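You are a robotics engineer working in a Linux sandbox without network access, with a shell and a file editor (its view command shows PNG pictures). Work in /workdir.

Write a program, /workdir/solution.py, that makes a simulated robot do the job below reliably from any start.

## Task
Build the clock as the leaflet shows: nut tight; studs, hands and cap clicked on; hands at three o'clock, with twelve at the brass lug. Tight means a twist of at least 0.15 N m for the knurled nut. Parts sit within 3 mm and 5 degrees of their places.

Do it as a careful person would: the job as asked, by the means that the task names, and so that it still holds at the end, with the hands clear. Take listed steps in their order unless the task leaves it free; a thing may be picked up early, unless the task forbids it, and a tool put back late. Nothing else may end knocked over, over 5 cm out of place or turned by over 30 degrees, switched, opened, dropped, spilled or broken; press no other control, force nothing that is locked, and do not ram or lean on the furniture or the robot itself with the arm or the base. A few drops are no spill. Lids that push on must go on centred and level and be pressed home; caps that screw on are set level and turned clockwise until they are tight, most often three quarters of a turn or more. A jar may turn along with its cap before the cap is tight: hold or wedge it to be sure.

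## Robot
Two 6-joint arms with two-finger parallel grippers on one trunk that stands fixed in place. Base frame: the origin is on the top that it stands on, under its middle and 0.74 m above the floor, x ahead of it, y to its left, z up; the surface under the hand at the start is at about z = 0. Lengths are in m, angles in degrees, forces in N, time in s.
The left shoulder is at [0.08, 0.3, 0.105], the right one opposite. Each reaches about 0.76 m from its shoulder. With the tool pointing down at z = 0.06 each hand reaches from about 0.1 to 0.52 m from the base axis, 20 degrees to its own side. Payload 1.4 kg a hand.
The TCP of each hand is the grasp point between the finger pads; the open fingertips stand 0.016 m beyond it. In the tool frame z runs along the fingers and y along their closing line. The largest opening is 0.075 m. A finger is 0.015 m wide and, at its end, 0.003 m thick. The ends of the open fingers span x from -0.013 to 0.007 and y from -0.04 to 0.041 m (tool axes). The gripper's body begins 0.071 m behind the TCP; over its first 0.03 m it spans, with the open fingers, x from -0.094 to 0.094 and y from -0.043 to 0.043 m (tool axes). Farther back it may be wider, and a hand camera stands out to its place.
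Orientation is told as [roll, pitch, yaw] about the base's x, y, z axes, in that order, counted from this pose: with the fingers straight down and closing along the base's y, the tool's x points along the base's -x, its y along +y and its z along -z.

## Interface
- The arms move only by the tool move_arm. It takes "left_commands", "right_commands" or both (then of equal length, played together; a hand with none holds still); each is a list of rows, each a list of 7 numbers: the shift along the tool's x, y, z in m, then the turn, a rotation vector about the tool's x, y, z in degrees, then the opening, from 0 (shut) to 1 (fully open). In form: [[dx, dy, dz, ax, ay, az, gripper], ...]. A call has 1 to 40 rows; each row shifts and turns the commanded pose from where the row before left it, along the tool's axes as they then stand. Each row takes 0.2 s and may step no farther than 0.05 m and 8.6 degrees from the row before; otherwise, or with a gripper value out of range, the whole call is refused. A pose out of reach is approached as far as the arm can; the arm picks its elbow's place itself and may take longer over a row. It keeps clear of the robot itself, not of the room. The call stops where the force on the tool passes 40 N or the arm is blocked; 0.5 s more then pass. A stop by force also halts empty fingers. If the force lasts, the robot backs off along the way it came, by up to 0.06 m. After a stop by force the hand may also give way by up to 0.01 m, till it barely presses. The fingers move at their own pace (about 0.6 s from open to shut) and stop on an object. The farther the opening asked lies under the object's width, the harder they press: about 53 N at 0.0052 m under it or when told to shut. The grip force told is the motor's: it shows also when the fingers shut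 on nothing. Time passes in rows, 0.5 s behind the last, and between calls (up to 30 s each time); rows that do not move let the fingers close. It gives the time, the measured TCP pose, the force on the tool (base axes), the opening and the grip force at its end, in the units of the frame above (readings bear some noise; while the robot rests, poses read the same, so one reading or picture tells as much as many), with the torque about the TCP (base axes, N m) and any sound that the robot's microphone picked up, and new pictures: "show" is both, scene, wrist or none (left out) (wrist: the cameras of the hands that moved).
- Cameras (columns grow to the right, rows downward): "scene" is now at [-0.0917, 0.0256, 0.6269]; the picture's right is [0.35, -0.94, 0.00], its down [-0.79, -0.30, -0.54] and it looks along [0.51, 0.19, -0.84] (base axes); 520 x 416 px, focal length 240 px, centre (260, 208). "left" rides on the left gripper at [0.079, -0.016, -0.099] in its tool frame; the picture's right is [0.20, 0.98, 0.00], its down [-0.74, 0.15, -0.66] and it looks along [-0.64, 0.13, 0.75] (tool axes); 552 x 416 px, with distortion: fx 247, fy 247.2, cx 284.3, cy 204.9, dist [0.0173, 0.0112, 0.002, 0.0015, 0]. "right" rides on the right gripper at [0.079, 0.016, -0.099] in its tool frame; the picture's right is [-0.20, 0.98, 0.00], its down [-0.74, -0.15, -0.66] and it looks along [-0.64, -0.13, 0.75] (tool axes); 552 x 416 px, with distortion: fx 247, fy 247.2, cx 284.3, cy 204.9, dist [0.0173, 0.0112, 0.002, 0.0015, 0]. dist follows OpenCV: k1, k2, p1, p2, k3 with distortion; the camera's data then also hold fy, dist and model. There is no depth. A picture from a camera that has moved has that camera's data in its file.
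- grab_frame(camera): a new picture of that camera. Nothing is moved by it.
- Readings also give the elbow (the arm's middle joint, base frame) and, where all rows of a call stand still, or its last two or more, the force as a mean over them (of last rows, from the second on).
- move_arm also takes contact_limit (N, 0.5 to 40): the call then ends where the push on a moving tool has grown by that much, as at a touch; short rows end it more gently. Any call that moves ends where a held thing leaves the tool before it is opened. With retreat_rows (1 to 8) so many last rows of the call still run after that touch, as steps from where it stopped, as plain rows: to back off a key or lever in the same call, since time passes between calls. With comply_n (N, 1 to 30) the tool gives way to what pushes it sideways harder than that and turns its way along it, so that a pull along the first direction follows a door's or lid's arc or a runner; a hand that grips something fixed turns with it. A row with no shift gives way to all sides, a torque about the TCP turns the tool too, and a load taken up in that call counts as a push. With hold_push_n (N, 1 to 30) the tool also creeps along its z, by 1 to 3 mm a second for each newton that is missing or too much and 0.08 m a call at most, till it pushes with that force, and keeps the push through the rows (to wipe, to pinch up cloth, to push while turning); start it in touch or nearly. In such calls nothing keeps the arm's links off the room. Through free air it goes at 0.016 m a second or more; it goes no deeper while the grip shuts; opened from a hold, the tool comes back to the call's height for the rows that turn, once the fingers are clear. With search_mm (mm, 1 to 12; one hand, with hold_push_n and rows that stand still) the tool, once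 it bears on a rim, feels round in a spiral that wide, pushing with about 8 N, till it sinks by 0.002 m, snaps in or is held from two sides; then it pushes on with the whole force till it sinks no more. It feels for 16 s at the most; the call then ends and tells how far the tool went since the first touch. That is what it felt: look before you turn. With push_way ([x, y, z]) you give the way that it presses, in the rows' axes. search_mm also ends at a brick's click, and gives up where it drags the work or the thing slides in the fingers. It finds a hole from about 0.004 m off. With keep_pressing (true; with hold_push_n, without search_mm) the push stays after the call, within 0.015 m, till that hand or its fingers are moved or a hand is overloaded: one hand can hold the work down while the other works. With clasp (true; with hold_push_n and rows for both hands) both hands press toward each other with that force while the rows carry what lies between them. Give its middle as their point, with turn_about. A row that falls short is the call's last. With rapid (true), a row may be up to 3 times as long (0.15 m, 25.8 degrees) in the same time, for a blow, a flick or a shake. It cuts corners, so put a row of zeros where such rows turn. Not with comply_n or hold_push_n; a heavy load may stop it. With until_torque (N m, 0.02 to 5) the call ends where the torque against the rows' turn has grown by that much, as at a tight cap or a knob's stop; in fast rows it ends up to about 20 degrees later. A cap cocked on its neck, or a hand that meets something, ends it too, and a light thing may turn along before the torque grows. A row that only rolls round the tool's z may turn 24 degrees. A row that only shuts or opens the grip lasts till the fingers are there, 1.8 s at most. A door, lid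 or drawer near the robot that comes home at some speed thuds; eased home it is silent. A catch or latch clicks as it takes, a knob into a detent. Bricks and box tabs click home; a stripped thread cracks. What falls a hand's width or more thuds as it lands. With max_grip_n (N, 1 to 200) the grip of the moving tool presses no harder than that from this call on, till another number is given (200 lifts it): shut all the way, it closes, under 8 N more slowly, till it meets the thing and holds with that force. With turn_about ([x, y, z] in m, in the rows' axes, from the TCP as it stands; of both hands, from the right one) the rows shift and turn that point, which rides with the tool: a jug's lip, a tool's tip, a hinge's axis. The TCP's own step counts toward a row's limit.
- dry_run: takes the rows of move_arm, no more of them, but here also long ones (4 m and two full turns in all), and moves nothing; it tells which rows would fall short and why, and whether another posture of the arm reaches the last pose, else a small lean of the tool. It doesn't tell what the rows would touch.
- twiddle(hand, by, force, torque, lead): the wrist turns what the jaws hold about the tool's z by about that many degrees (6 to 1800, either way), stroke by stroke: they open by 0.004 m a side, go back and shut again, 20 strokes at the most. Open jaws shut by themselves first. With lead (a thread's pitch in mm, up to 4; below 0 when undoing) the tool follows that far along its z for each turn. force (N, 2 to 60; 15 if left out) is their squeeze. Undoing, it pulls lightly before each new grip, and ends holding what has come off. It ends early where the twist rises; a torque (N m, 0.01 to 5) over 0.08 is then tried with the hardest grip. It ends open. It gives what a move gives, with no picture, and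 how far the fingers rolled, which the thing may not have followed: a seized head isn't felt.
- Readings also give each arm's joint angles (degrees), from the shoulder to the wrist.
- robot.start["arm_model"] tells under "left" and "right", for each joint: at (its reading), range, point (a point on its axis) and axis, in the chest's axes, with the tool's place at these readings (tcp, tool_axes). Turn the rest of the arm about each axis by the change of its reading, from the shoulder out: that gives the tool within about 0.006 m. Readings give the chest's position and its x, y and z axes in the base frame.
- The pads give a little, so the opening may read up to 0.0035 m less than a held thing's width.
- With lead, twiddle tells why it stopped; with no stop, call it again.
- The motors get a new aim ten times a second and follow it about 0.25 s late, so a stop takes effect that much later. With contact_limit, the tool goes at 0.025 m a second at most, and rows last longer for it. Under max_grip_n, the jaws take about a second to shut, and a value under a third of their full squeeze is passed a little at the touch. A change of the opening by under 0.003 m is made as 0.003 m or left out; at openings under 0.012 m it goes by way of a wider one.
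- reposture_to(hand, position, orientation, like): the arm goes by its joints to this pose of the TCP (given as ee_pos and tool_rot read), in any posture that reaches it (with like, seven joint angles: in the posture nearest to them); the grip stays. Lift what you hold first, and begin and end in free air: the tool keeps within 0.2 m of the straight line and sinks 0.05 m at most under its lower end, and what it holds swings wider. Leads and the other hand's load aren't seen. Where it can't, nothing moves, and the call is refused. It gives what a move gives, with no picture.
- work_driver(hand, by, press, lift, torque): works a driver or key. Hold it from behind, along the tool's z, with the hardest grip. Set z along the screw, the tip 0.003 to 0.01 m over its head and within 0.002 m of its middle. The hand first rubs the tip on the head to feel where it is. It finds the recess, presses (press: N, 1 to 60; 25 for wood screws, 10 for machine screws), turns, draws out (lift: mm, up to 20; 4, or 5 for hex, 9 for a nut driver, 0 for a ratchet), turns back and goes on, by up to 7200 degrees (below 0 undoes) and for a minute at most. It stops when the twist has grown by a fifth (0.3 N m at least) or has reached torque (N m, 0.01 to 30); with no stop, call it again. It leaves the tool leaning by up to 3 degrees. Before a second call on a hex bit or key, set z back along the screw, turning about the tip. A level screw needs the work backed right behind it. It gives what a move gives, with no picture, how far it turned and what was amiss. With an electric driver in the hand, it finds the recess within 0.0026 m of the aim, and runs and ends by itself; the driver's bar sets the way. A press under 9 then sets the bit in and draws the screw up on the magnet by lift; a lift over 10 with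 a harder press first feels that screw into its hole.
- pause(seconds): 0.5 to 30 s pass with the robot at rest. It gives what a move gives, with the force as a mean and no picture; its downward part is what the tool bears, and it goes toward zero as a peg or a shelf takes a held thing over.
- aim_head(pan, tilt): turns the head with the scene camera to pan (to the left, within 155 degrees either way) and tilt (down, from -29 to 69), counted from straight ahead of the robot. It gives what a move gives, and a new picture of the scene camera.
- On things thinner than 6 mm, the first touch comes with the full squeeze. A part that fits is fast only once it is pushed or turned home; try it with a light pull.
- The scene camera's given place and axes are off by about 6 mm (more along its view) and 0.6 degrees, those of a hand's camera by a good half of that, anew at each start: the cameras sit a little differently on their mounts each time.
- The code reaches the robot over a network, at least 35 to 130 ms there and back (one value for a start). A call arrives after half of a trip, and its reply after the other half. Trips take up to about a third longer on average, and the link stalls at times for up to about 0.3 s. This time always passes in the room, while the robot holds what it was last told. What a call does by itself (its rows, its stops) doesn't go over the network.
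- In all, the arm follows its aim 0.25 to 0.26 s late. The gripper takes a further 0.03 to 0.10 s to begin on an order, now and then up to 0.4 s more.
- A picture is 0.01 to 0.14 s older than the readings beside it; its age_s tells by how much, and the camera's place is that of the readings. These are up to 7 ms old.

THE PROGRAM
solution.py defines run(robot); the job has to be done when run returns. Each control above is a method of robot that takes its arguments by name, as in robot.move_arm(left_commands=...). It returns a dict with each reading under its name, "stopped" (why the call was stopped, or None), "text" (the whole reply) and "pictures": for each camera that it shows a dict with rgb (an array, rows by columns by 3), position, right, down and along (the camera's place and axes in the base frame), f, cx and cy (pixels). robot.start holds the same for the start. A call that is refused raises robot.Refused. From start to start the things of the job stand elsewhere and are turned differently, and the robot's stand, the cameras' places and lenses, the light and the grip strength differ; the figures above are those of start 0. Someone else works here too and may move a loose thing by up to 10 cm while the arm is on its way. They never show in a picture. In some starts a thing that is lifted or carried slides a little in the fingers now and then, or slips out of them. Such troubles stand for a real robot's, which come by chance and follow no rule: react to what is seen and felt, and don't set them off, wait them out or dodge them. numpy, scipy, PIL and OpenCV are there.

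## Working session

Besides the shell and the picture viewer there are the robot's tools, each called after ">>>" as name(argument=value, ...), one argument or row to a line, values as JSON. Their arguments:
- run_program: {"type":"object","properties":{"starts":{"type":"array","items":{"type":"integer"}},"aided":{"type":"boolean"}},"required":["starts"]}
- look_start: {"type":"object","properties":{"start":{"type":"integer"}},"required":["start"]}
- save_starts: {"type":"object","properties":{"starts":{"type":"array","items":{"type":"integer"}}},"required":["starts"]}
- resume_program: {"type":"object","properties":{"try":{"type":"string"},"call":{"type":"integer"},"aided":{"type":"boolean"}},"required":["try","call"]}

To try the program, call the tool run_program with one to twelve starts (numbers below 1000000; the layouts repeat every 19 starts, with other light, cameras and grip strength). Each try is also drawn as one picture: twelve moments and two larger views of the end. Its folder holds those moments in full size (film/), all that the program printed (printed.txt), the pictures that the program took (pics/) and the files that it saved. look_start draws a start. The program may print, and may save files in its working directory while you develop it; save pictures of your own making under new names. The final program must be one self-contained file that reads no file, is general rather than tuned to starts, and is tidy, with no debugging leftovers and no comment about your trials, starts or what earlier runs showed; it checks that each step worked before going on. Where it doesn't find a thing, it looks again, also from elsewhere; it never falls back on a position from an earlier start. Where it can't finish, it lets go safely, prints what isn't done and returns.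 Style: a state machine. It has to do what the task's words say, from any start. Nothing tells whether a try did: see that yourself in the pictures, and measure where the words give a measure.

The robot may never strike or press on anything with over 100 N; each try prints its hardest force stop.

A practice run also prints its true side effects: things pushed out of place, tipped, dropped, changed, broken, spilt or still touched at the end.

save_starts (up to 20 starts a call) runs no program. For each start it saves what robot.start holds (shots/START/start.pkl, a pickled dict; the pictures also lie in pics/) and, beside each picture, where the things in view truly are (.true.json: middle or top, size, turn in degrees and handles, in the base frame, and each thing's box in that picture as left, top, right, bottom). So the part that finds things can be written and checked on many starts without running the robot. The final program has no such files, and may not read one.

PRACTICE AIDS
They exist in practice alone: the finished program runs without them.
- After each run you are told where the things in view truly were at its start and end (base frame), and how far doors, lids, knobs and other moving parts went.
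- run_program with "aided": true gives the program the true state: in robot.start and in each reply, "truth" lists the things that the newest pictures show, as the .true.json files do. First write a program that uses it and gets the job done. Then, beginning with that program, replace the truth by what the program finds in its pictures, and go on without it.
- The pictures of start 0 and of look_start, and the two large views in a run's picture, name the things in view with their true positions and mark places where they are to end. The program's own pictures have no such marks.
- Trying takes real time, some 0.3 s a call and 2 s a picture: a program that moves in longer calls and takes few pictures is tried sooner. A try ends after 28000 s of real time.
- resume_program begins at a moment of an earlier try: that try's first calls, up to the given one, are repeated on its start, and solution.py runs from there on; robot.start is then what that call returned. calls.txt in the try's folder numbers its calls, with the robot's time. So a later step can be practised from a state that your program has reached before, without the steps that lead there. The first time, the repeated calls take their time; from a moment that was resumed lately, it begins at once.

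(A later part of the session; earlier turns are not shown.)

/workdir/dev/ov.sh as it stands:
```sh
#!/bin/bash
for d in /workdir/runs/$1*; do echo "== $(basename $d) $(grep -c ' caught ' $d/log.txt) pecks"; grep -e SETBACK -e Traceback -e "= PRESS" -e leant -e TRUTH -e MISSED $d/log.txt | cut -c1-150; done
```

>>> run_program(
  starts=[39,40,41,42,43,44,45,46,47,48,49,50],
  aided=true,
)

```text
start 39: the program ran to its end; ended at 911 s after 656 calls; force stops 0; side effects: none; picture: runs/037_start39/film.png
truly, at the start (base frame, m): clock movement middle [0.462, -0.032, 0.027], turned 131.0 degrees; poured clock face middle [0.325, 0.348, 0.034], turned -82.0 degrees; washer middle [0.358, 0.006, 0.018], turned -83.0 degrees; knurled nut middle [0.365, -0.054, 0.019], turned -83.0 degrees; hour hand middle [0.319, -0.006, 0.019], turned -83.0 degrees; minute hand middle [0.289, -0.093, 0.019], turned 7.0 degrees; centre cap middle [0.372, -0.113, 0.021], turned -83.0 degrees; drying puck middle [0.325, 0.348, 0.015], turned -102.0 degrees; clock case middle [0.357, 0.15, 0.021], turned -90.0 degrees; long frame rail middle [0.332, 0.505, 0.011], turned 0.0 degrees; peg board middle [0.307, -0.06, 0.01], turned -83.0 degrees; short frame rail middle [0.332, 0.554, 0.011], turned 0.0 degrees; clock leaflet middle [0.676, 0.197, 0.133], turned -91.0 degrees; long frame rail middle [0.332, 0.603, 0.011], turned 0.0 degrees; short frame rail middle [0.332, 0.652, 0.011], turned 0.0 degrees
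truly, at the end (base frame, m): poured clock face middle [0.338, 0.151, 0.03], turned -91.0 degrees; washer middle [0.338, 0.151, 0.035], turned -67.0 degrees; knurled nut middle [0.337, 0.151, 0.04], turned 27.0 degrees; hour stud middle [0.401, 0.15, 0.04], turned -48.0 degrees; hour stud middle [0.336, 0.087, 0.04], turned -58.0 degrees; hour stud middle [0.273, 0.153, 0.04], turned -53.0 degrees; hour stud middle [0.338, 0.215, 0.04], turned 56.0 degrees; hour hand middle [0.337, 0.134, 0.048], turned -91.0 degrees; minute hand middle [0.367, 0.15, 0.054], turned -92.0 degrees; centre cap middle [0.337, 0.151, 0.063], turned -11.0 degrees; short frame rail middle [0.332, 0.554, 0.011], turned 0.0 degrees; long frame rail middle [0.332, 0.505, 0.011], turned 0.0 degrees; long frame rail middle [0.332, 0.603, 0.011], turned 0.0 degrees; short frame rail middle [0.332, 0.652, 0.011], turned 0.0 degrees; drying puck middle [0.324, 0.346, 0.015], turned -103.0 degrees; peg board middle [0.306, -0.06, 0.01], turned -83.0 degrees
The clock is built.

start 40: the program ran to its end; ended at 983 s after 686 calls; force stops 0; side effects: none; picture: runs/037_start40/film.png
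truly, at the start (base frame, m): clock movement middle [0.462, -0.09, 0.027], turned -168.0 degrees; poured clock face middle [0.338, 0.364, 0.034], turned -79.0 degrees; washer middle [0.311, 0.012, 0.018], turned -97.0 degrees; knurled nut middle [0.304, -0.048, 0.019], turned -97.0 degrees; hour hand middle [0.27, 0.01, 0.019], turned -97.0 degrees; minute hand middle [0.22, -0.068, 0.019], turned -7.0 degrees; drying puck middle [0.338, 0.364, 0.015], turned -99.0 degrees; clock case middle [0.357, 0.15, 0.021], turned -90.0 degrees; clock leaflet middle [0.621, 0.205, 0.133], turned -81.0 degrees; long frame rail middle [0.332, 0.505, 0.011], turned 0.0 degrees; short frame rail middle [0.332, 0.554, 0.011], turned 0.0 degrees; peg board middle [0.245, -0.04, 0.01], turned -97.0 degrees; long frame rail middle [0.332, 0.603, 0.011], turned 0.0 degrees; short frame rail middle [0.332, 0.652, 0.011], turned 0.0 degrees
truly, at the end (base frame, m): poured clock face middle [0.338, 0.152, 0.03], turned -91.0 degrees; washer middle [0.337, 0.152, 0.035], turned -77.0 degrees; knurled nut middle [0.338, 0.152, 0.04], turned -64.0 degrees; hour stud middle [0.402, 0.15, 0.04], turned -55.0 degrees; hour stud middle [0.336, 0.087, 0.04], turned -66.0 degrees; hour stud middle [0.274, 0.152, 0.04], turned -60.0 degrees; hour stud middle [0.339, 0.215, 0.04], turned -40.0 degrees; hour hand middle [0.338, 0.135, 0.048], turned -91.0 degrees; minute hand middle [0.368, 0.151, 0.054], turned -91.0 degrees; centre cap middle [0.338, 0.152, 0.063], turned -22.0 degrees; long frame rail middle [0.332, 0.505, 0.011], turned 0.0 degrees; short frame rail middle [0.332, 0.554, 0.011], turned 0.0 degrees; long frame rail middle [0.332, 0.603, 0.011], turned 0.0 degrees; short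 frame rail middle [0.332, 0.652, 0.011], turned 0.0 degrees; drying puck middle [0.338, 0.363, 0.015], turned -99.0 degrees; peg board middle [0.244, -0.04, 0.01], turned -97.0 degrees
The clock is built.

start 41: the program ran to its end; ended at 1187 s after 852 calls; force stops 0; side effects: none; picture: runs/037_start41/film.png
truly, at the start (base frame, m): clock movement middle [0.494, 0.043, 0.027], turned -174.0 degrees; poured clock face middle [0.22, 0.31, 0.034], turned -79.0 degrees; washer middle [0.462, -0.066, 0.018], turned -92.0 degrees; knurled nut middle [0.459, -0.126, 0.019], turned -92.0 degrees; hour stud middle [0.34, -0.099, 0.022], turned -92.0 degrees; hour stud middle [0.339, -0.143, 0.022], turned -92.0 degrees; hour stud middle [0.337, -0.187, 0.022], turned -92.0 degrees; hour hand middle [0.421, -0.071, 0.019], turned -92.0 degrees; minute hand middle [0.378, -0.153, 0.019], turned -2.0 degrees; centre cap middle [0.457, -0.186, 0.021], turned -92.0 degrees; long frame rail middle [0.332, 0.455, 0.011], turned 0.0 degrees; peg board middle [0.401, -0.124, 0.01], turned -92.0 degrees; clock case middle [0.357, 0.1, 0.021], turned -90.0 degrees; short frame rail middle [0.332, 0.504, 0.011], turned 0.0 degrees; long frame rail middle [0.332, 0.553, 0.011], turned 0.0 degrees; short frame rail middle [0.332, 0.602, 0.011], turned 0.0 degrees
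truly, at the end (base frame, m): poured clock face middle [0.335, 0.102, 0.03], turned -91.0 degrees; washer middle [0.336, 0.102, 0.035], turned 49.0 degrees; knurled nut middle [0.336, 0.102, 0.04], turned 22.0 degrees; hour stud middle [0.4, 0.1, 0.04], turned 4.0 degrees; hour stud middle [0.335, 0.037, 0.04], turned -55.0 degrees; hour stud middle [0.272, 0.103, 0.04], turned -48.0 degrees; hour stud middle [0.338, 0.165, 0.04], turned -23.0 degrees; hour hand middle [0.335, 0.085, 0.048], turned -92.0 degrees; minute hand middle [0.366, 0.101, 0.054], turned -91.0 degrees; centre cap middle [0.336, 0.102, 0.063], turned -27.0 degrees; long frame rail middle [0.332, 0.553, 0.011], turned 0.0 degrees; short frame rail middle [0.332, 0.504, 0.011], turned 0.0 degrees; short frame rail middle [0.332, 0.602, 0.011], turned 0.0 degrees; long frame rail middle [0.332, 0.455, 0.011], turned 0.0 degrees; peg board middle [0.4, -0.123, 0.01], turned -92.0 degrees; drying puck middle [0.219, 0.31, 0.015], turned -99.0 degrees
The clock is built.

start 42: the program ran to its end; ended at 912 s after 671 calls; force stops 0; side effects: none; picture: runs/037_start42/film.png
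truly, at the start (base frame, m): clock movement middle [0.384, -0.111, 0.027], turned -22.0 degrees; poured clock face middle [0.326, 0.346, 0.034], turned -90.0 degrees; washer middle [0.261, -0.038, 0.018], turned -119.0 degrees; knurled nut middle [0.231, -0.091, 0.019], turned -119.0 degrees; hour hand middle [0.222, -0.025, 0.019], turned -119.0 degrees; minute hand middle [0.147, -0.078, 0.019], turned -29.0 degrees; drying puck middle [0.326, 0.346, 0.015], turned -110.0 degrees; clock case middle [0.357, 0.15, 0.021], turned -90.0 degrees; long frame rail middle [0.332, 0.505, 0.011], turned 0.0 degrees; clock leaflet middle [0.623, 0.175, 0.133], turned -74.0 degrees; short frame rail middle [0.332, 0.554, 0.011], turned 0.0 degrees; long frame rail middle [0.332, 0.603, 0.011], turned 0.0 degrees; peg board middle [0.18, -0.062, 0.01], turned -119.0 degrees; short frame rail middle [0.332, 0.652, 0.011], turned 0.0 degrees
truly, at the end (base frame, m): poured clock face middle [0.337, 0.151, 0.03], turned -91.0 degrees; washer middle [0.337, 0.151, 0.035], turned -97.0 degrees; knurled nut middle [0.337, 0.151, 0.04], turned -108.0 degrees; hour stud middle [0.401, 0.15, 0.04], turned -73.0 degrees; hour stud middle [0.336, 0.087, 0.04], turned -80.0 degrees; hour stud middle [0.273, 0.151, 0.04], turned -71.0 degrees; hour stud middle [0.338, 0.215, 0.04], turned -139.0 degrees; hour hand middle [0.336, 0.134, 0.048], turned -92.0 degrees; minute hand middle [0.367, 0.151, 0.054], turned -91.0 degrees; centre cap middle [0.337, 0.151, 0.063], turned 16.0 degrees; short frame rail middle [0.332, 0.554, 0.011], turned 0.0 degrees; long frame rail middle [0.332, 0.505, 0.011], turned 0.0 degrees; long frame rail middle [0.332, 0.603, 0.011], turned 0.0 degrees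; short frame rail middle [0.332, 0.652, 0.011], turned 0.0 degrees; drying puck middle [0.324, 0.343, 0.015], turned -111.0 degrees; peg board middle [0.18, -0.062, 0.01], turned -119.0 degrees
The clock is built.

start 43: the program ran to its end; ended at 938 s after 676 calls; force stops 0; side effects: none; picture: runs/037_start43/film.png
truly, at the start (base frame, m): clock movement middle [0.492, -0.046, 0.027], turned 103.0 degrees; poured clock face middle [0.242, 0.386, 0.034], turned -89.0 degrees; washer middle [0.312, 0.004, 0.018], turned -100.0 degrees; knurled nut middle [0.302, -0.055, 0.019], turned -100.0 degrees; hour hand middle [0.272, 0.004, 0.019], turned -100.0 degrees; minute hand middle [0.218, -0.071, 0.019], turned -10.0 degrees; clock case middle [0.357, 0.15, 0.021], turned -90.0 degrees; long frame rail middle [0.332, 0.505, 0.011], turned 0.0 degrees; clock leaflet middle [0.659, 0.202, 0.133], turned -88.0 degrees; short frame rail middle [0.332, 0.554, 0.011], turned 0.0 degrees; peg board middle [0.244, -0.045, 0.01], turned -100.0 degrees; long frame rail middle [0.332, 0.603, 0.011], turned 0.0 degrees; short frame rail middle [0.332, 0.652, 0.011], turned 0.0 degrees
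truly, at the end (base frame, m): poured clock face middle [0.336, 0.151, 0.03], turned -91.0 degrees; washer middle [0.336, 0.151, 0.035], turned -95.0 degrees; knurled nut middle [0.336, 0.151, 0.04], turned -81.0 degrees; hour stud middle [0.4, 0.15, 0.04], turned -60.0 degrees; hour stud middle [0.335, 0.087, 0.04], turned -69.0 degrees; hour stud middle [0.272, 0.152, 0.04], turned -63.0 degrees; hour stud middle [0.337, 0.215, 0.04], turned -42.0 degrees; hour hand middle [0.335, 0.134, 0.048], turned -92.0 degrees; minute hand middle [0.366, 0.15, 0.054], turned -91.0 degrees; centre cap middle [0.336, 0.151, 0.063], turned -157.0 degrees; drying puck middle [0.242, 0.385, 0.015], turned -109.0 degrees; long frame rail middle [0.332, 0.505, 0.011], turned 0.0 degrees; short frame rail middle [0.332, 0.554, 0.011], turned 0.0 degrees; long frame rail middle [0.332, 0.603, 0.011], turned 0.0 degrees; short frame rail middle [0.332, 0.652, 0.011], turned 0.0 degrees; peg board middle [0.245, -0.044, 0.01], turned -100.0 degrees
The clock is built.

start 44: the program ran to its end; ended at 1104 s after 1057 calls; force stops 0; side effects: none; picture: runs/037_start44/film.png
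truly, at the start (base frame, m): clock movement middle [0.467, -0.094, 0.027], turned -7.0 degrees; poured clock face middle [0.386, 0.338, 0.034], turned -80.0 degrees; washer middle [0.274, -0.035, 0.018], turned -82.0 degrees; knurled nut middle [0.282, -0.095, 0.019], turned -82.0 degrees; hour stud middle [0.154, -0.045, 0.022], turned -82.0 degrees; hour stud middle [0.16, -0.089, 0.022], turned -82.0 degrees; hour stud middle [0.166, -0.132, 0.022], turned -82.0 degrees; hour stud middle [0.172, -0.176, 0.022], turned -82.0 degrees; hour hand middle [0.235, -0.047, 0.019], turned -82.0 degrees; minute hand middle [0.207, -0.135, 0.019], turned 8.0 degrees; drying puck middle [0.386, 0.338, 0.015], turned -100.0 degrees; clock case middle [0.357, 0.15, 0.021], turned -90.0 degrees; long frame rail middle [0.332, 0.505, 0.011], turned 0.0 degrees; short frame rail middle [0.332, 0.554, 0.011], turned 0.0 degrees; peg board middle [0.224, -0.102, 0.01], turned -82.0 degrees; clock leaflet middle [0.617, 0.073, 0.133], turned -90.0 degrees
truly, at the end (base frame, m): clock movement middle [0.188, 0.097, 0.027], turned -144.0 degrees; poured clock face middle [0.386, 0.338, 0.034], turned -80.0 degrees; washer middle [0.274, -0.035, 0.018], turned -82.0 degrees; knurled nut middle [0.282, -0.095, 0.019], turned -82.0 degrees; hour stud middle [0.154, -0.045, 0.022], turned -82.0 degrees; hour stud middle [0.16, -0.089, 0.022], turned -82.0 degrees; hour stud middle [0.166, -0.132, 0.022], turned -82.0 degrees; hour stud middle [0.172, -0.176, 0.022], turned -82.0 degrees; hour hand middle [0.235, -0.047, 0.019], turned -82.0 degrees; minute hand middle [0.207, -0.135, 0.019], turned 8.0 degrees; centre cap middle [0.29, -0.154, 0.021], turned -82.0 degrees;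 long frame rail middle [0.332, 0.505, 0.011], turned 0.0 degrees; short frame rail middle [0.332, 0.554, 0.011], turned 0.0 degrees; long frame rail middle [0.332, 0.603, 0.011], turned 0.0 degrees; peg board middle [0.224, -0.102, 0.01], turned -82.0 degrees; short frame rail middle [0.332, 0.652, 0.011], turned 0.0 degrees
Not fitted: movement, face, washer, nut, stud at 12, stud at 3, stud at 6, stud at 9, hour hand, minute hand, cap. What went wrong: the movement does not go on; the movement has been moved.

start 45: the program ran to its end; ended at 219 s after 115 calls; force stops 0; side effects: none; picture: runs/037_start45/film.png
truly, at the start (base frame, m): clock movement middle [0.408, -0.195, 0.027], turned -5.0 degrees; poured clock face middle [0.22, 0.245, 0.034], turned -78.0 degrees; washer middle [0.314, -0.177, 0.018], turned -117.0 degrees; knurled nut middle [0.287, -0.231, 0.019], turned -117.0 degrees; hour stud middle [0.209, -0.118, 0.022], turned -117.0 degrees; hour stud middle [0.19, -0.158, 0.022], turned -117.0 degrees; hour stud middle [0.17, -0.197, 0.022], turned -117.0 degrees; hour stud middle [0.15, -0.236, 0.022], turned -117.0 degrees; hour hand middle [0.275, -0.166, 0.019], turned -117.0 degrees; minute hand middle [0.202, -0.222, 0.019], turned -27.0 degrees; long frame rail middle [0.282, 0.405, 0.011], turned 0.0 degrees; clock leaflet middle [0.529, 0.122, 0.133], turned -90.0 degrees; peg board middle [0.235, -0.205, 0.01], turned -117.0 degrees; short frame rail middle [0.282, 0.454, 0.011], turned 0.0 degrees; long frame rail middle [0.282, 0.503, 0.011], turned 0.0 degrees; clock case middle [0.307, 0.05, 0.021], turned -90.0 degrees
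truly, at the end (base frame, m): clock movement middle [0.055, 0.11, 0.027], turned 102.0 degrees; poured clock face middle [0.22, 0.245, 0.034], turned -78.0 degrees; washer middle [0.314, -0.177, 0.018], turned -117.0 degrees; knurled nut middle [0.287, -0.231, 0.019], turned -117.0 degrees; hour stud middle [0.209, -0.118, 0.022], turned -117.0 degrees; hour stud middle [0.19, -0.158, 0.022], turned -117.0 degrees; hour stud middle [0.17, -0.197, 0.022], turned -117.0 degrees; hour stud middle [0.15, -0.236, 0.022], turned -117.0 degrees; hour hand middle [0.275, -0.166, 0.019], turned -117.0 degrees; minute hand middle [0.202, -0.222, 0.019], turned -27.0 degrees; centre cap middle [0.26, -0.285, 0.021], turned -117.0 degrees; long frame rail middle [0.282, 0.503, 0.011], turned 0.0 degrees; peg board middle [0.235, -0.205, 0.01], turned -117.0 degrees; short frame rail middle [0.282, 0.552, 0.011], turned 0.0 degrees; short frame rail middle [0.282, 0.454, 0.011], turned 0.0 degrees; long frame rail middle [0.282, 0.405, 0.011], turned 0.0 degrees
Not fitted: movement, face, washer, nut, stud at 12, stud at 3, stud at 6, stud at 9, hour hand, minute hand, cap. What went wrong: the movement is not where it lay; the movement is not to be found.

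start 46: the program ran to its end; ended at 621 s after 336 calls; force stops 0; side effects: none; picture: runs/037_start46/film.png
truly, at the start (base frame, m): clock movement middle [0.478, -0.108, 0.027], turned -165.0 degrees; poured clock face middle [0.219, 0.314, 0.034], turned -91.0 degrees; washer middle [0.316, -0.089, 0.018], turned -96.0 degrees; knurled nut middle [0.31, -0.149, 0.019], turned -96.0 degrees; hour stud middle [0.198, -0.07, 0.022], turned -96.0 degrees; hour stud middle [0.193, -0.114, 0.022], turned -96.0 degrees; hour stud middle [0.188, -0.157, 0.022], turned -96.0 degrees; hour stud middle [0.183, -0.201, 0.022], turned -96.0 degrees; hour hand middle [0.276, -0.092, 0.019], turned -96.0 degrees; minute hand middle [0.227, -0.17, 0.019], turned -6.0 degrees; clock leaflet middle [0.569, 0.187, 0.133], turned -102.0 degrees; long frame rail middle [0.282, 0.455, 0.011], turned 0.0 degrees; peg board middle [0.252, -0.142, 0.01], turned -96.0 degrees; clock case middle [0.307, 0.1, 0.021], turned -90.0 degrees; short frame rail middle [0.282, 0.504, 0.011], turned 0.0 degrees; long frame rail middle [0.282, 0.553, 0.011], turned 0.0 degrees
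truly, at the end (base frame, m): poured clock face middle [0.287, 0.1, 0.03], turned -90.0 degrees; washer middle [0.347, -0.134, 0.007], turned -91.0 degrees; knurled nut middle [0.313, -0.161, 0.019], turned -99.0 degrees; hour stud middle [0.206, -0.074, 0.022], turned -99.0 degrees; hour stud middle [0.198, -0.117, 0.022], turned -100.0 degrees; hour stud middle [0.191, -0.16, 0.022], turned -99.0 degrees; hour stud middle [0.183, -0.204, 0.022], turned -101.0 degrees; hour hand middle [0.28, -0.102, 0.019], turned -108.0 degrees; minute hand middle [0.228, -0.176, 0.019], turned -9.0 degrees; centre cap middle [0.302, -0.221, 0.021], turned -101.0 degrees; long frame rail middle [0.282, 0.553, 0.011], turned 0.0 degrees; short frame rail middle [0.282, 0.504, 0.011], turned 0.0 degrees; long frame rail middle [0.282, 0.455, 0.011], turned 0.0 degrees; short frame rail middle [0.282, 0.602, 0.011], turned 0.0 degrees; peg board middle [0.255, -0.15, 0.01], turned -100.0 degrees; drying puck middle [0.219, 0.312, 0.015], turned -110.0 degrees
Not fitted: washer, nut, stud at 12, stud at 3, stud at 6, stud at 9, hour hand, minute hand, cap. What went wrong: the fingers did not close on the washer; the left hand was stopped in row 1 (left hand): the held thing left the tool; the washer is not to be found.

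start 47: the program ran to its end; ended at 1102 s after 797 calls; force stops 0; side effects: none; picture: runs/037_start47/film.png
truly, at the start (base frame, m): clock movement middle [0.305, -0.196, 0.027], turned -59.0 degrees; poured clock face middle [0.317, 0.363, 0.034], turned -100.0 degrees; washer middle [0.417, 0.023, 0.018], turned -86.0 degrees; knurled nut middle [0.421, -0.036, 0.019], turned -86.0 degrees; hour stud middle [0.306, -0.11, 0.022], turned -86.0 degrees; hour hand middle [0.378, 0.014, 0.019], turned -86.0 degrees; minute hand middle [0.343, -0.072, 0.019], turned 4.0 degrees; centre cap middle [0.425, -0.096, 0.021], turned -86.0 degrees; drying puck middle [0.317, 0.363, 0.015], turned -120.0 degrees; clock case middle [0.357, 0.15, 0.021], turned -90.0 degrees; long frame rail middle [0.332, 0.505, 0.011], turned 0.0 degrees; clock leaflet middle [0.651, 0.251, 0.133], turned -98.0 degrees; peg board middle [0.363, -0.04, 0.01], turned -86.0 degrees; short frame rail middle [0.332, 0.554, 0.011], turned 0.0 degrees; long frame rail middle [0.332, 0.603, 0.011], turned 0.0 degrees; short frame rail middle [0.332, 0.652, 0.011], turned 0.0 degrees
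truly, at the end (base frame, m): poured clock face middle [0.337, 0.153, 0.03], turned -91.0 degrees; washer middle [0.337, 0.153, 0.035], turned -141.0 degrees; knurled nut middle [0.337, 0.152, 0.04], turned -16.0 degrees; hour stud middle [0.401, 0.15, 0.04], turned -58.0 degrees; hour stud middle [0.335, 0.088, 0.04], turned -69.0 degrees; hour stud middle [0.273, 0.153, 0.04], turned -15.0 degrees; hour stud middle [0.338, 0.216, 0.04], turned 58.0 degrees; hour hand middle [0.336, 0.135, 0.048], turned -92.0 degrees; minute hand middle [0.367, 0.151, 0.054], turned -91.0 degrees; centre cap middle [0.337, 0.152, 0.063], turned -14.0 degrees; long frame rail middle [0.332, 0.505, 0.011], turned 0.0 degrees; short frame rail middle [0.332, 0.554, 0.011], turned 0.0 degrees; long frame rail middle [0.332, 0.603, 0.011], turned 0.0 degrees; short frame rail middle [0.332, 0.652, 0.011], turned 0.0 degrees; drying puck middle [0.317, 0.363, 0.015], turned -120.0 degrees; peg board middle [0.361, -0.04, 0.01], turned -86.0 degrees
The clock is built.

start 48: the program ran to its end; ended at 1155 s after 835 calls; force stops 0; side effects: none; picture: runs/037_start48/film.png
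truly, at the start (base frame, m): clock movement middle [0.148, 0.034, 0.027], turned 43.0 degrees; poured clock face middle [0.25, 0.294, 0.034], turned -105.0 degrees; washer middle [0.432, -0.13, 0.018], turned -95.0 degrees; knurled nut middle [0.427, -0.189, 0.019], turned -95.0 degrees; hour hand middle [0.392, -0.133, 0.019], turned -95.0 degrees; minute hand middle [0.344, -0.212, 0.019], turned -5.0 degrees; centre cap middle [0.421, -0.249, 0.021], turned -95.0 degrees; peg board middle [0.368, -0.184, 0.01], turned -95.0 degrees; long frame rail middle [0.332, 0.455, 0.011], turned 0.0 degrees; clock case middle [0.357, 0.1, 0.021], turned -90.0 degrees; short frame rail middle [0.332, 0.504, 0.011], turned 0.0 degrees; clock leaflet middle [0.615, 0.147, 0.133], turned -79.0 degrees; long frame rail middle [0.332, 0.553, 0.011], turned 0.0 degrees; short frame rail middle [0.332, 0.602, 0.011], turned 0.0 degrees
truly, at the end (base frame, m): poured clock face middle [0.337, 0.102, 0.03], turned -91.0 degrees; washer middle [0.337, 0.103, 0.035], turned -33.0 degrees; knurled nut middle [0.337, 0.102, 0.04], turned -66.0 degrees; hour stud middle [0.401, 0.1, 0.04], turned 37.0 degrees; hour stud middle [0.335, 0.038, 0.04], turned -52.0 degrees; hour stud middle [0.273, 0.103, 0.04], turned -43.0 degrees; hour stud middle [0.338, 0.166, 0.04], turned -17.0 degrees; hour hand middle [0.336, 0.085, 0.048], turned -92.0 degrees; minute hand middle [0.367, 0.101, 0.054], turned -91.0 degrees; centre cap middle [0.337, 0.102, 0.063], turned -23.0 degrees; peg board middle [0.368, -0.183, 0.01], turned -95.0 degrees; long frame rail middle [0.332, 0.553, 0.011], turned 0.0 degrees; short frame rail middle [0.332, 0.504, 0.011], turned 0.0 degrees; short frame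 rail middle [0.332, 0.602, 0.011], turned 0.0 degrees; long frame rail middle [0.332, 0.455, 0.011], turned 0.0 degrees; drying puck middle [0.25, 0.294, 0.015], turned -125.0 degrees
The clock is built.

start 49: the program ran to its end; ended at 966 s after 656 calls; force stops 0; side effects: none; picture: runs/037_start49/film.png
truly, at the start (base frame, m): clock movement middle [0.5, 0.004, 0.027], turned 25.0 degrees; poured clock face middle [0.387, 0.367, 0.034], turned -99.0 degrees; washer middle [0.354, -0.009, 0.018], turned -71.0 degrees; knurled nut middle [0.373, -0.066, 0.019], turned -71.0 degrees; hour hand middle [0.318, -0.029, 0.019], turned -71.0 degrees; minute hand middle [0.308, -0.12, 0.019], turned 19.0 degrees; centre cap middle [0.393, -0.122, 0.021], turned -71.0 degrees; drying puck middle [0.387, 0.367, 0.015], turned -119.0 degrees; clock case middle [0.357, 0.15, 0.021], turned -90.0 degrees; long frame rail middle [0.332, 0.505, 0.011], turned 0.0 degrees; peg board middle [0.318, -0.085, 0.01], turned -71.0 degrees; short frame rail middle [0.332, 0.554, 0.011], turned 0.0 degrees; long frame rail middle [0.332, 0.603, 0.011], turned 0.0 degrees; clock leaflet middle [0.67, 0.08, 0.133], turned -93.0 degrees; short frame rail middle [0.332, 0.652, 0.011], turned 0.0 degrees
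truly, at the end (base frame, m): poured clock face middle [0.337, 0.152, 0.03], turned -91.0 degrees; washer middle [0.337, 0.151, 0.035], turned -56.0 degrees; knurled nut middle [0.337, 0.152, 0.04], turned 28.0 degrees; hour stud middle [0.402, 0.15, 0.04], turned -32.0 degrees; hour stud middle [0.337, 0.087, 0.04], turned -46.0 degrees; hour stud middle [0.274, 0.152, 0.04], turned 34.0 degrees; hour stud middle [0.339, 0.215, 0.04], turned 11.0 degrees; hour hand middle [0.337, 0.135, 0.048], turned -91.0 degrees; minute hand middle [0.367, 0.151, 0.054], turned -91.0 degrees; centre cap middle [0.337, 0.152, 0.063], turned 3.0 degrees; short frame rail middle [0.332, 0.554, 0.011], turned 0.0 degrees; long frame rail middle [0.332, 0.505, 0.011], turned 0.0 degrees; long frame rail middle [0.332, 0.603, 0.011], turned 0.0 degrees; short frame rail middle [0.332, 0.652, 0.011], turned 0.0 degrees; peg board middle [0.317, -0.085, 0.01], turned -71.0 degrees; drying puck middle [0.387, 0.367, 0.015], turned -119.0 degrees
The clock is built.

start 50: the program ran to its end; ended at 876 s after 641 calls; force stops 0; side effects: none; picture: runs/037_start50/film.png
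truly, at the start (base frame, m): clock movement middle [0.444, 0.02, 0.027], turned 175.0 degrees; poured clock face middle [0.256, 0.348, 0.034], turned -70.0 degrees; washer middle [0.197, 0.004, 0.018], turned -58.0 degrees; knurled nut middle [0.229, -0.047, 0.019], turned -58.0 degrees; hour stud middle [0.093, -0.056, 0.022], turned -58.0 degrees; hour stud middle [0.116, -0.093, 0.022], turned -58.0 degrees; hour stud middle [0.14, -0.13, 0.022], turned -58.0 degrees; hour stud middle [0.164, -0.167, 0.022], turned -58.0 degrees; hour hand middle [0.167, -0.024, 0.019], turned -58.0 degrees; minute hand middle [0.178, -0.115, 0.019], turned 32.0 degrees; clock case middle [0.357, 0.15, 0.021], turned -90.0 degrees; long frame rail middle [0.332, 0.505, 0.011], turned 0.0 degrees; clock leaflet middle [0.628, 0.201, 0.133], turned -86.0 degrees; short frame rail middle [0.332, 0.554, 0.011], turned 0.0 degrees; long frame rail middle [0.332, 0.603, 0.011], turned 0.0 degrees; peg board middle [0.18, -0.078, 0.01], turned -58.0 degrees
truly, at the end (base frame, m): poured clock face middle [0.337, 0.152, 0.03], turned -91.0 degrees; washer middle [0.337, 0.151, 0.035], turned -21.0 degrees; knurled nut middle [0.337, 0.151, 0.04], turned -32.0 degrees; hour stud middle [0.401, 0.15, 0.04], turned -101.0 degrees; hour stud middle [0.336, 0.087, 0.04], turned -88.0 degrees; hour stud middle [0.273, 0.153, 0.04], turned -11.0 degrees; hour stud middle [0.338, 0.215, 0.04], turned -87.0 degrees; hour hand middle [0.337, 0.134, 0.048], turned -91.0 degrees; minute hand middle [0.367, 0.151, 0.054], turned -91.0 degrees; centre cap middle [0.337, 0.151, 0.063], turned 24.0 degrees; short frame rail middle [0.332, 0.554, 0.011], turned 0.0 degrees; long frame rail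 middle [0.332, 0.505, 0.011], turned 0.0 degrees; long frame rail middle [0.332, 0.603, 0.011], turned 0.0 degrees; drying puck middle [0.256, 0.348, 0.015], turned -90.0 degrees; short frame rail middle [0.332, 0.652, 0.011], turned 0.0 degrees; peg board middle [0.18, -0.079, 0.01], turned -58.0 degrees
The clock is built.
```

```bash
cd /workdir; dev/ov.sh 037
```

```text
== 037_start39 20 pecks
== 037_start40 24 pecks
[334] SETBACK stud at 12 the left hand cannot reach the place
== 037_start41 25 pecks
== 037_start42 22 pecks
== 037_start43 17 pecks
[48] SETBACK movement the movement is not where it lay
[49] TRUTH movement [([0.094, 0.109, 0.027], -122.0, 0, [0.0, 0.053])]
[166] SETBACK washer the fingers did not close on the washer
[167] TRUTH washer [([0.313, 0.004, 0.018], -126.0, 0, [0.016, 0.019])]
== 037_start44 180 pecks
[220] SETBACK movement the movement does not go on
[399] SETBACK movement the movement does not go on
[572] SETBACK movement the movement does not go on
[741] SETBACK movement the movement does not go on
[894] SETBACK movement the movement does not go on
[1043] SETBACK movement the movement does not go on
[1053] SETBACK movement the movement has been moved
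== 037_start45 0 pecks
[54] SETBACK movement the movement is not where it lay
[55] TRUTH movement [([0.055, 0.11, 0.027], 102.0, 0, [0.0, 0.053])]
[63] SETBACK movement the movement is not to be found
[64] TRUTH movement [([0.055, 0.11, 0.027], 102.0, 0, [0.0, 0.053])]
[73] SETBACK movement the movement is not to be found
[74] TRUTH movement [([0.055, 0.11, 0.027], 102.0, 0, [0.0, 0.053])]
[83] SETBACK movement the movement is not to be found
[84] TRUTH movement [([0.055, 0.11, 0.027], 102.0, 0, [0.0, 0.053])]
[93] SETBACK movement the movement is not to be found
[94] TRUTH movement [([0.055, 0.11, 0.027], 102.0, 0, [0.0, 0.053])]
[101] SETBACK movement the movement is not to be found
[102] TRUTH movement [([0.055, 0.11, 0.027], 102.0, 0, [0.0, 0.053])]
[111] SETBACK movement the movement is not to be found
== 037_start46 4 pecks
[146] SETBACK washer the fingers did not close on the washer
[147] TRUTH washer [([0.318, -0.09, 0.018], -78.0, 0, [0.016, 0.019])]
[148] SETBACK washer the left hand was stopped in row 1 (left hand): the held thing left the tool
[149] TRUTH washer [([0.318, -0.09, 0.018], -78.0, 0, [0.016, 0.019])]
[172] SETBACK washer the fingers did not close on the washer
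[173] TRUTH washer [([0.347, -0.134, 0.007], -91.0, 23, [-0.001, 0.015])]
[216] SETBACK washer the washer is not to be found
[217] TRUTH washer [([0.347, -0.134, 0.007], -91.0, 23, [-0.001, 0.015])]
[256] SETBACK washer the washer is not to be found
[257] TRUTH washer [([0.347, -0.134, 0.007], -91.0, 23, [-0.001, 0.015])]
[296] SETBACK washer the washer is not to be found
[297] TRUTH washer [([0.347, -0.134, 0.007], -91.0, 23, [-0.001, 0.015])]
[332] SETBACK washer the washer is not to be found
== 037_start47 12 pecks
[33] SETBACK movement the movement is not to be found
[34] TRUTH movement [([0.351, -0.269, 0.027], -58.0, 0, [0.0, 0.053])]
[85] SETBACK movement the left hand was stopped in row 4 (left hand): the held thing left the tool
[86] TRUTH movement [([0.186, 0.117, 0.027], -33.0, 0, [0.0, 0.053])]
[519]   PROBE MISSED -1.51
[528]   PROBE MISSED -1.55
[529] SETBACK stud at 9 the stud at 9 does not come to rest where it should
[666] SETBACK minute hand the left hand was stopped in row 6 (left hand): the held thing left the tool
[667] TRUTH minute hand [([0.219, -0.041, 0.002], -72.0, 2, [-0.002, 0.007])]
[717] ===== PRESS minute hand t=1004
== 037_start48 18 pecks
== 037_start49 11 pecks
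== 037_start50 19 pecks
[632] ===== PRESS cap t=862
```

```bash
cd /workdir && ls && wc -l src/*.py && ls dev && ls runs | tail -20
```

```text
dev
pics
runs
shots
solution.py
src
start0
  102 src/a_geom.py
  214 src/b_vision.py
  148 src/c_models.py
   65 src/c_survey.py
  375 src/d_arm.py
  233 src/e_bench.py
  194 src/f_rig.py
  573 src/g_job.py
 1904 total
base.py
board.pkl
build.sh
case.pkl
core.py
e1.py
e2.py
e3.py
layouts.py
mont.py
ov.sh
rec.py
show.py
src_026
src_027
src_032
sub.py
t1.py
t10.py
t11.py
t12.py
t13.py
t14.py
t15.py
t16.py
t17.py
t18.py
t19.py
t2.py
t20.py
t21.py
t22.py
t23.py
t24.py
t25.py
t26.py
t27.py
t28.py
t29.py
t3.py
t30.py
t31.py
t32.py
t33.py
t34.py
t4.py
t5.py
t6.py
t7.py
t8.py
t9.py
tail.sh
vis0.py
x1.py
x10.py
x2.py
x3.py
x4.py
x5.py
x6.py
x6lib.py
x7.py
x8.py
x9.py
x_settle.py
xcommon.py
xskip.py
034_start32
034_start33
034_start34
034_start35
034_start38
035_start33
036_start31
036_start33
037_start39
037_start40
037_start41
037_start42
037_start43
037_start44
037_start45
037_start46
037_start47
037_start48
037_start49
037_start50
```

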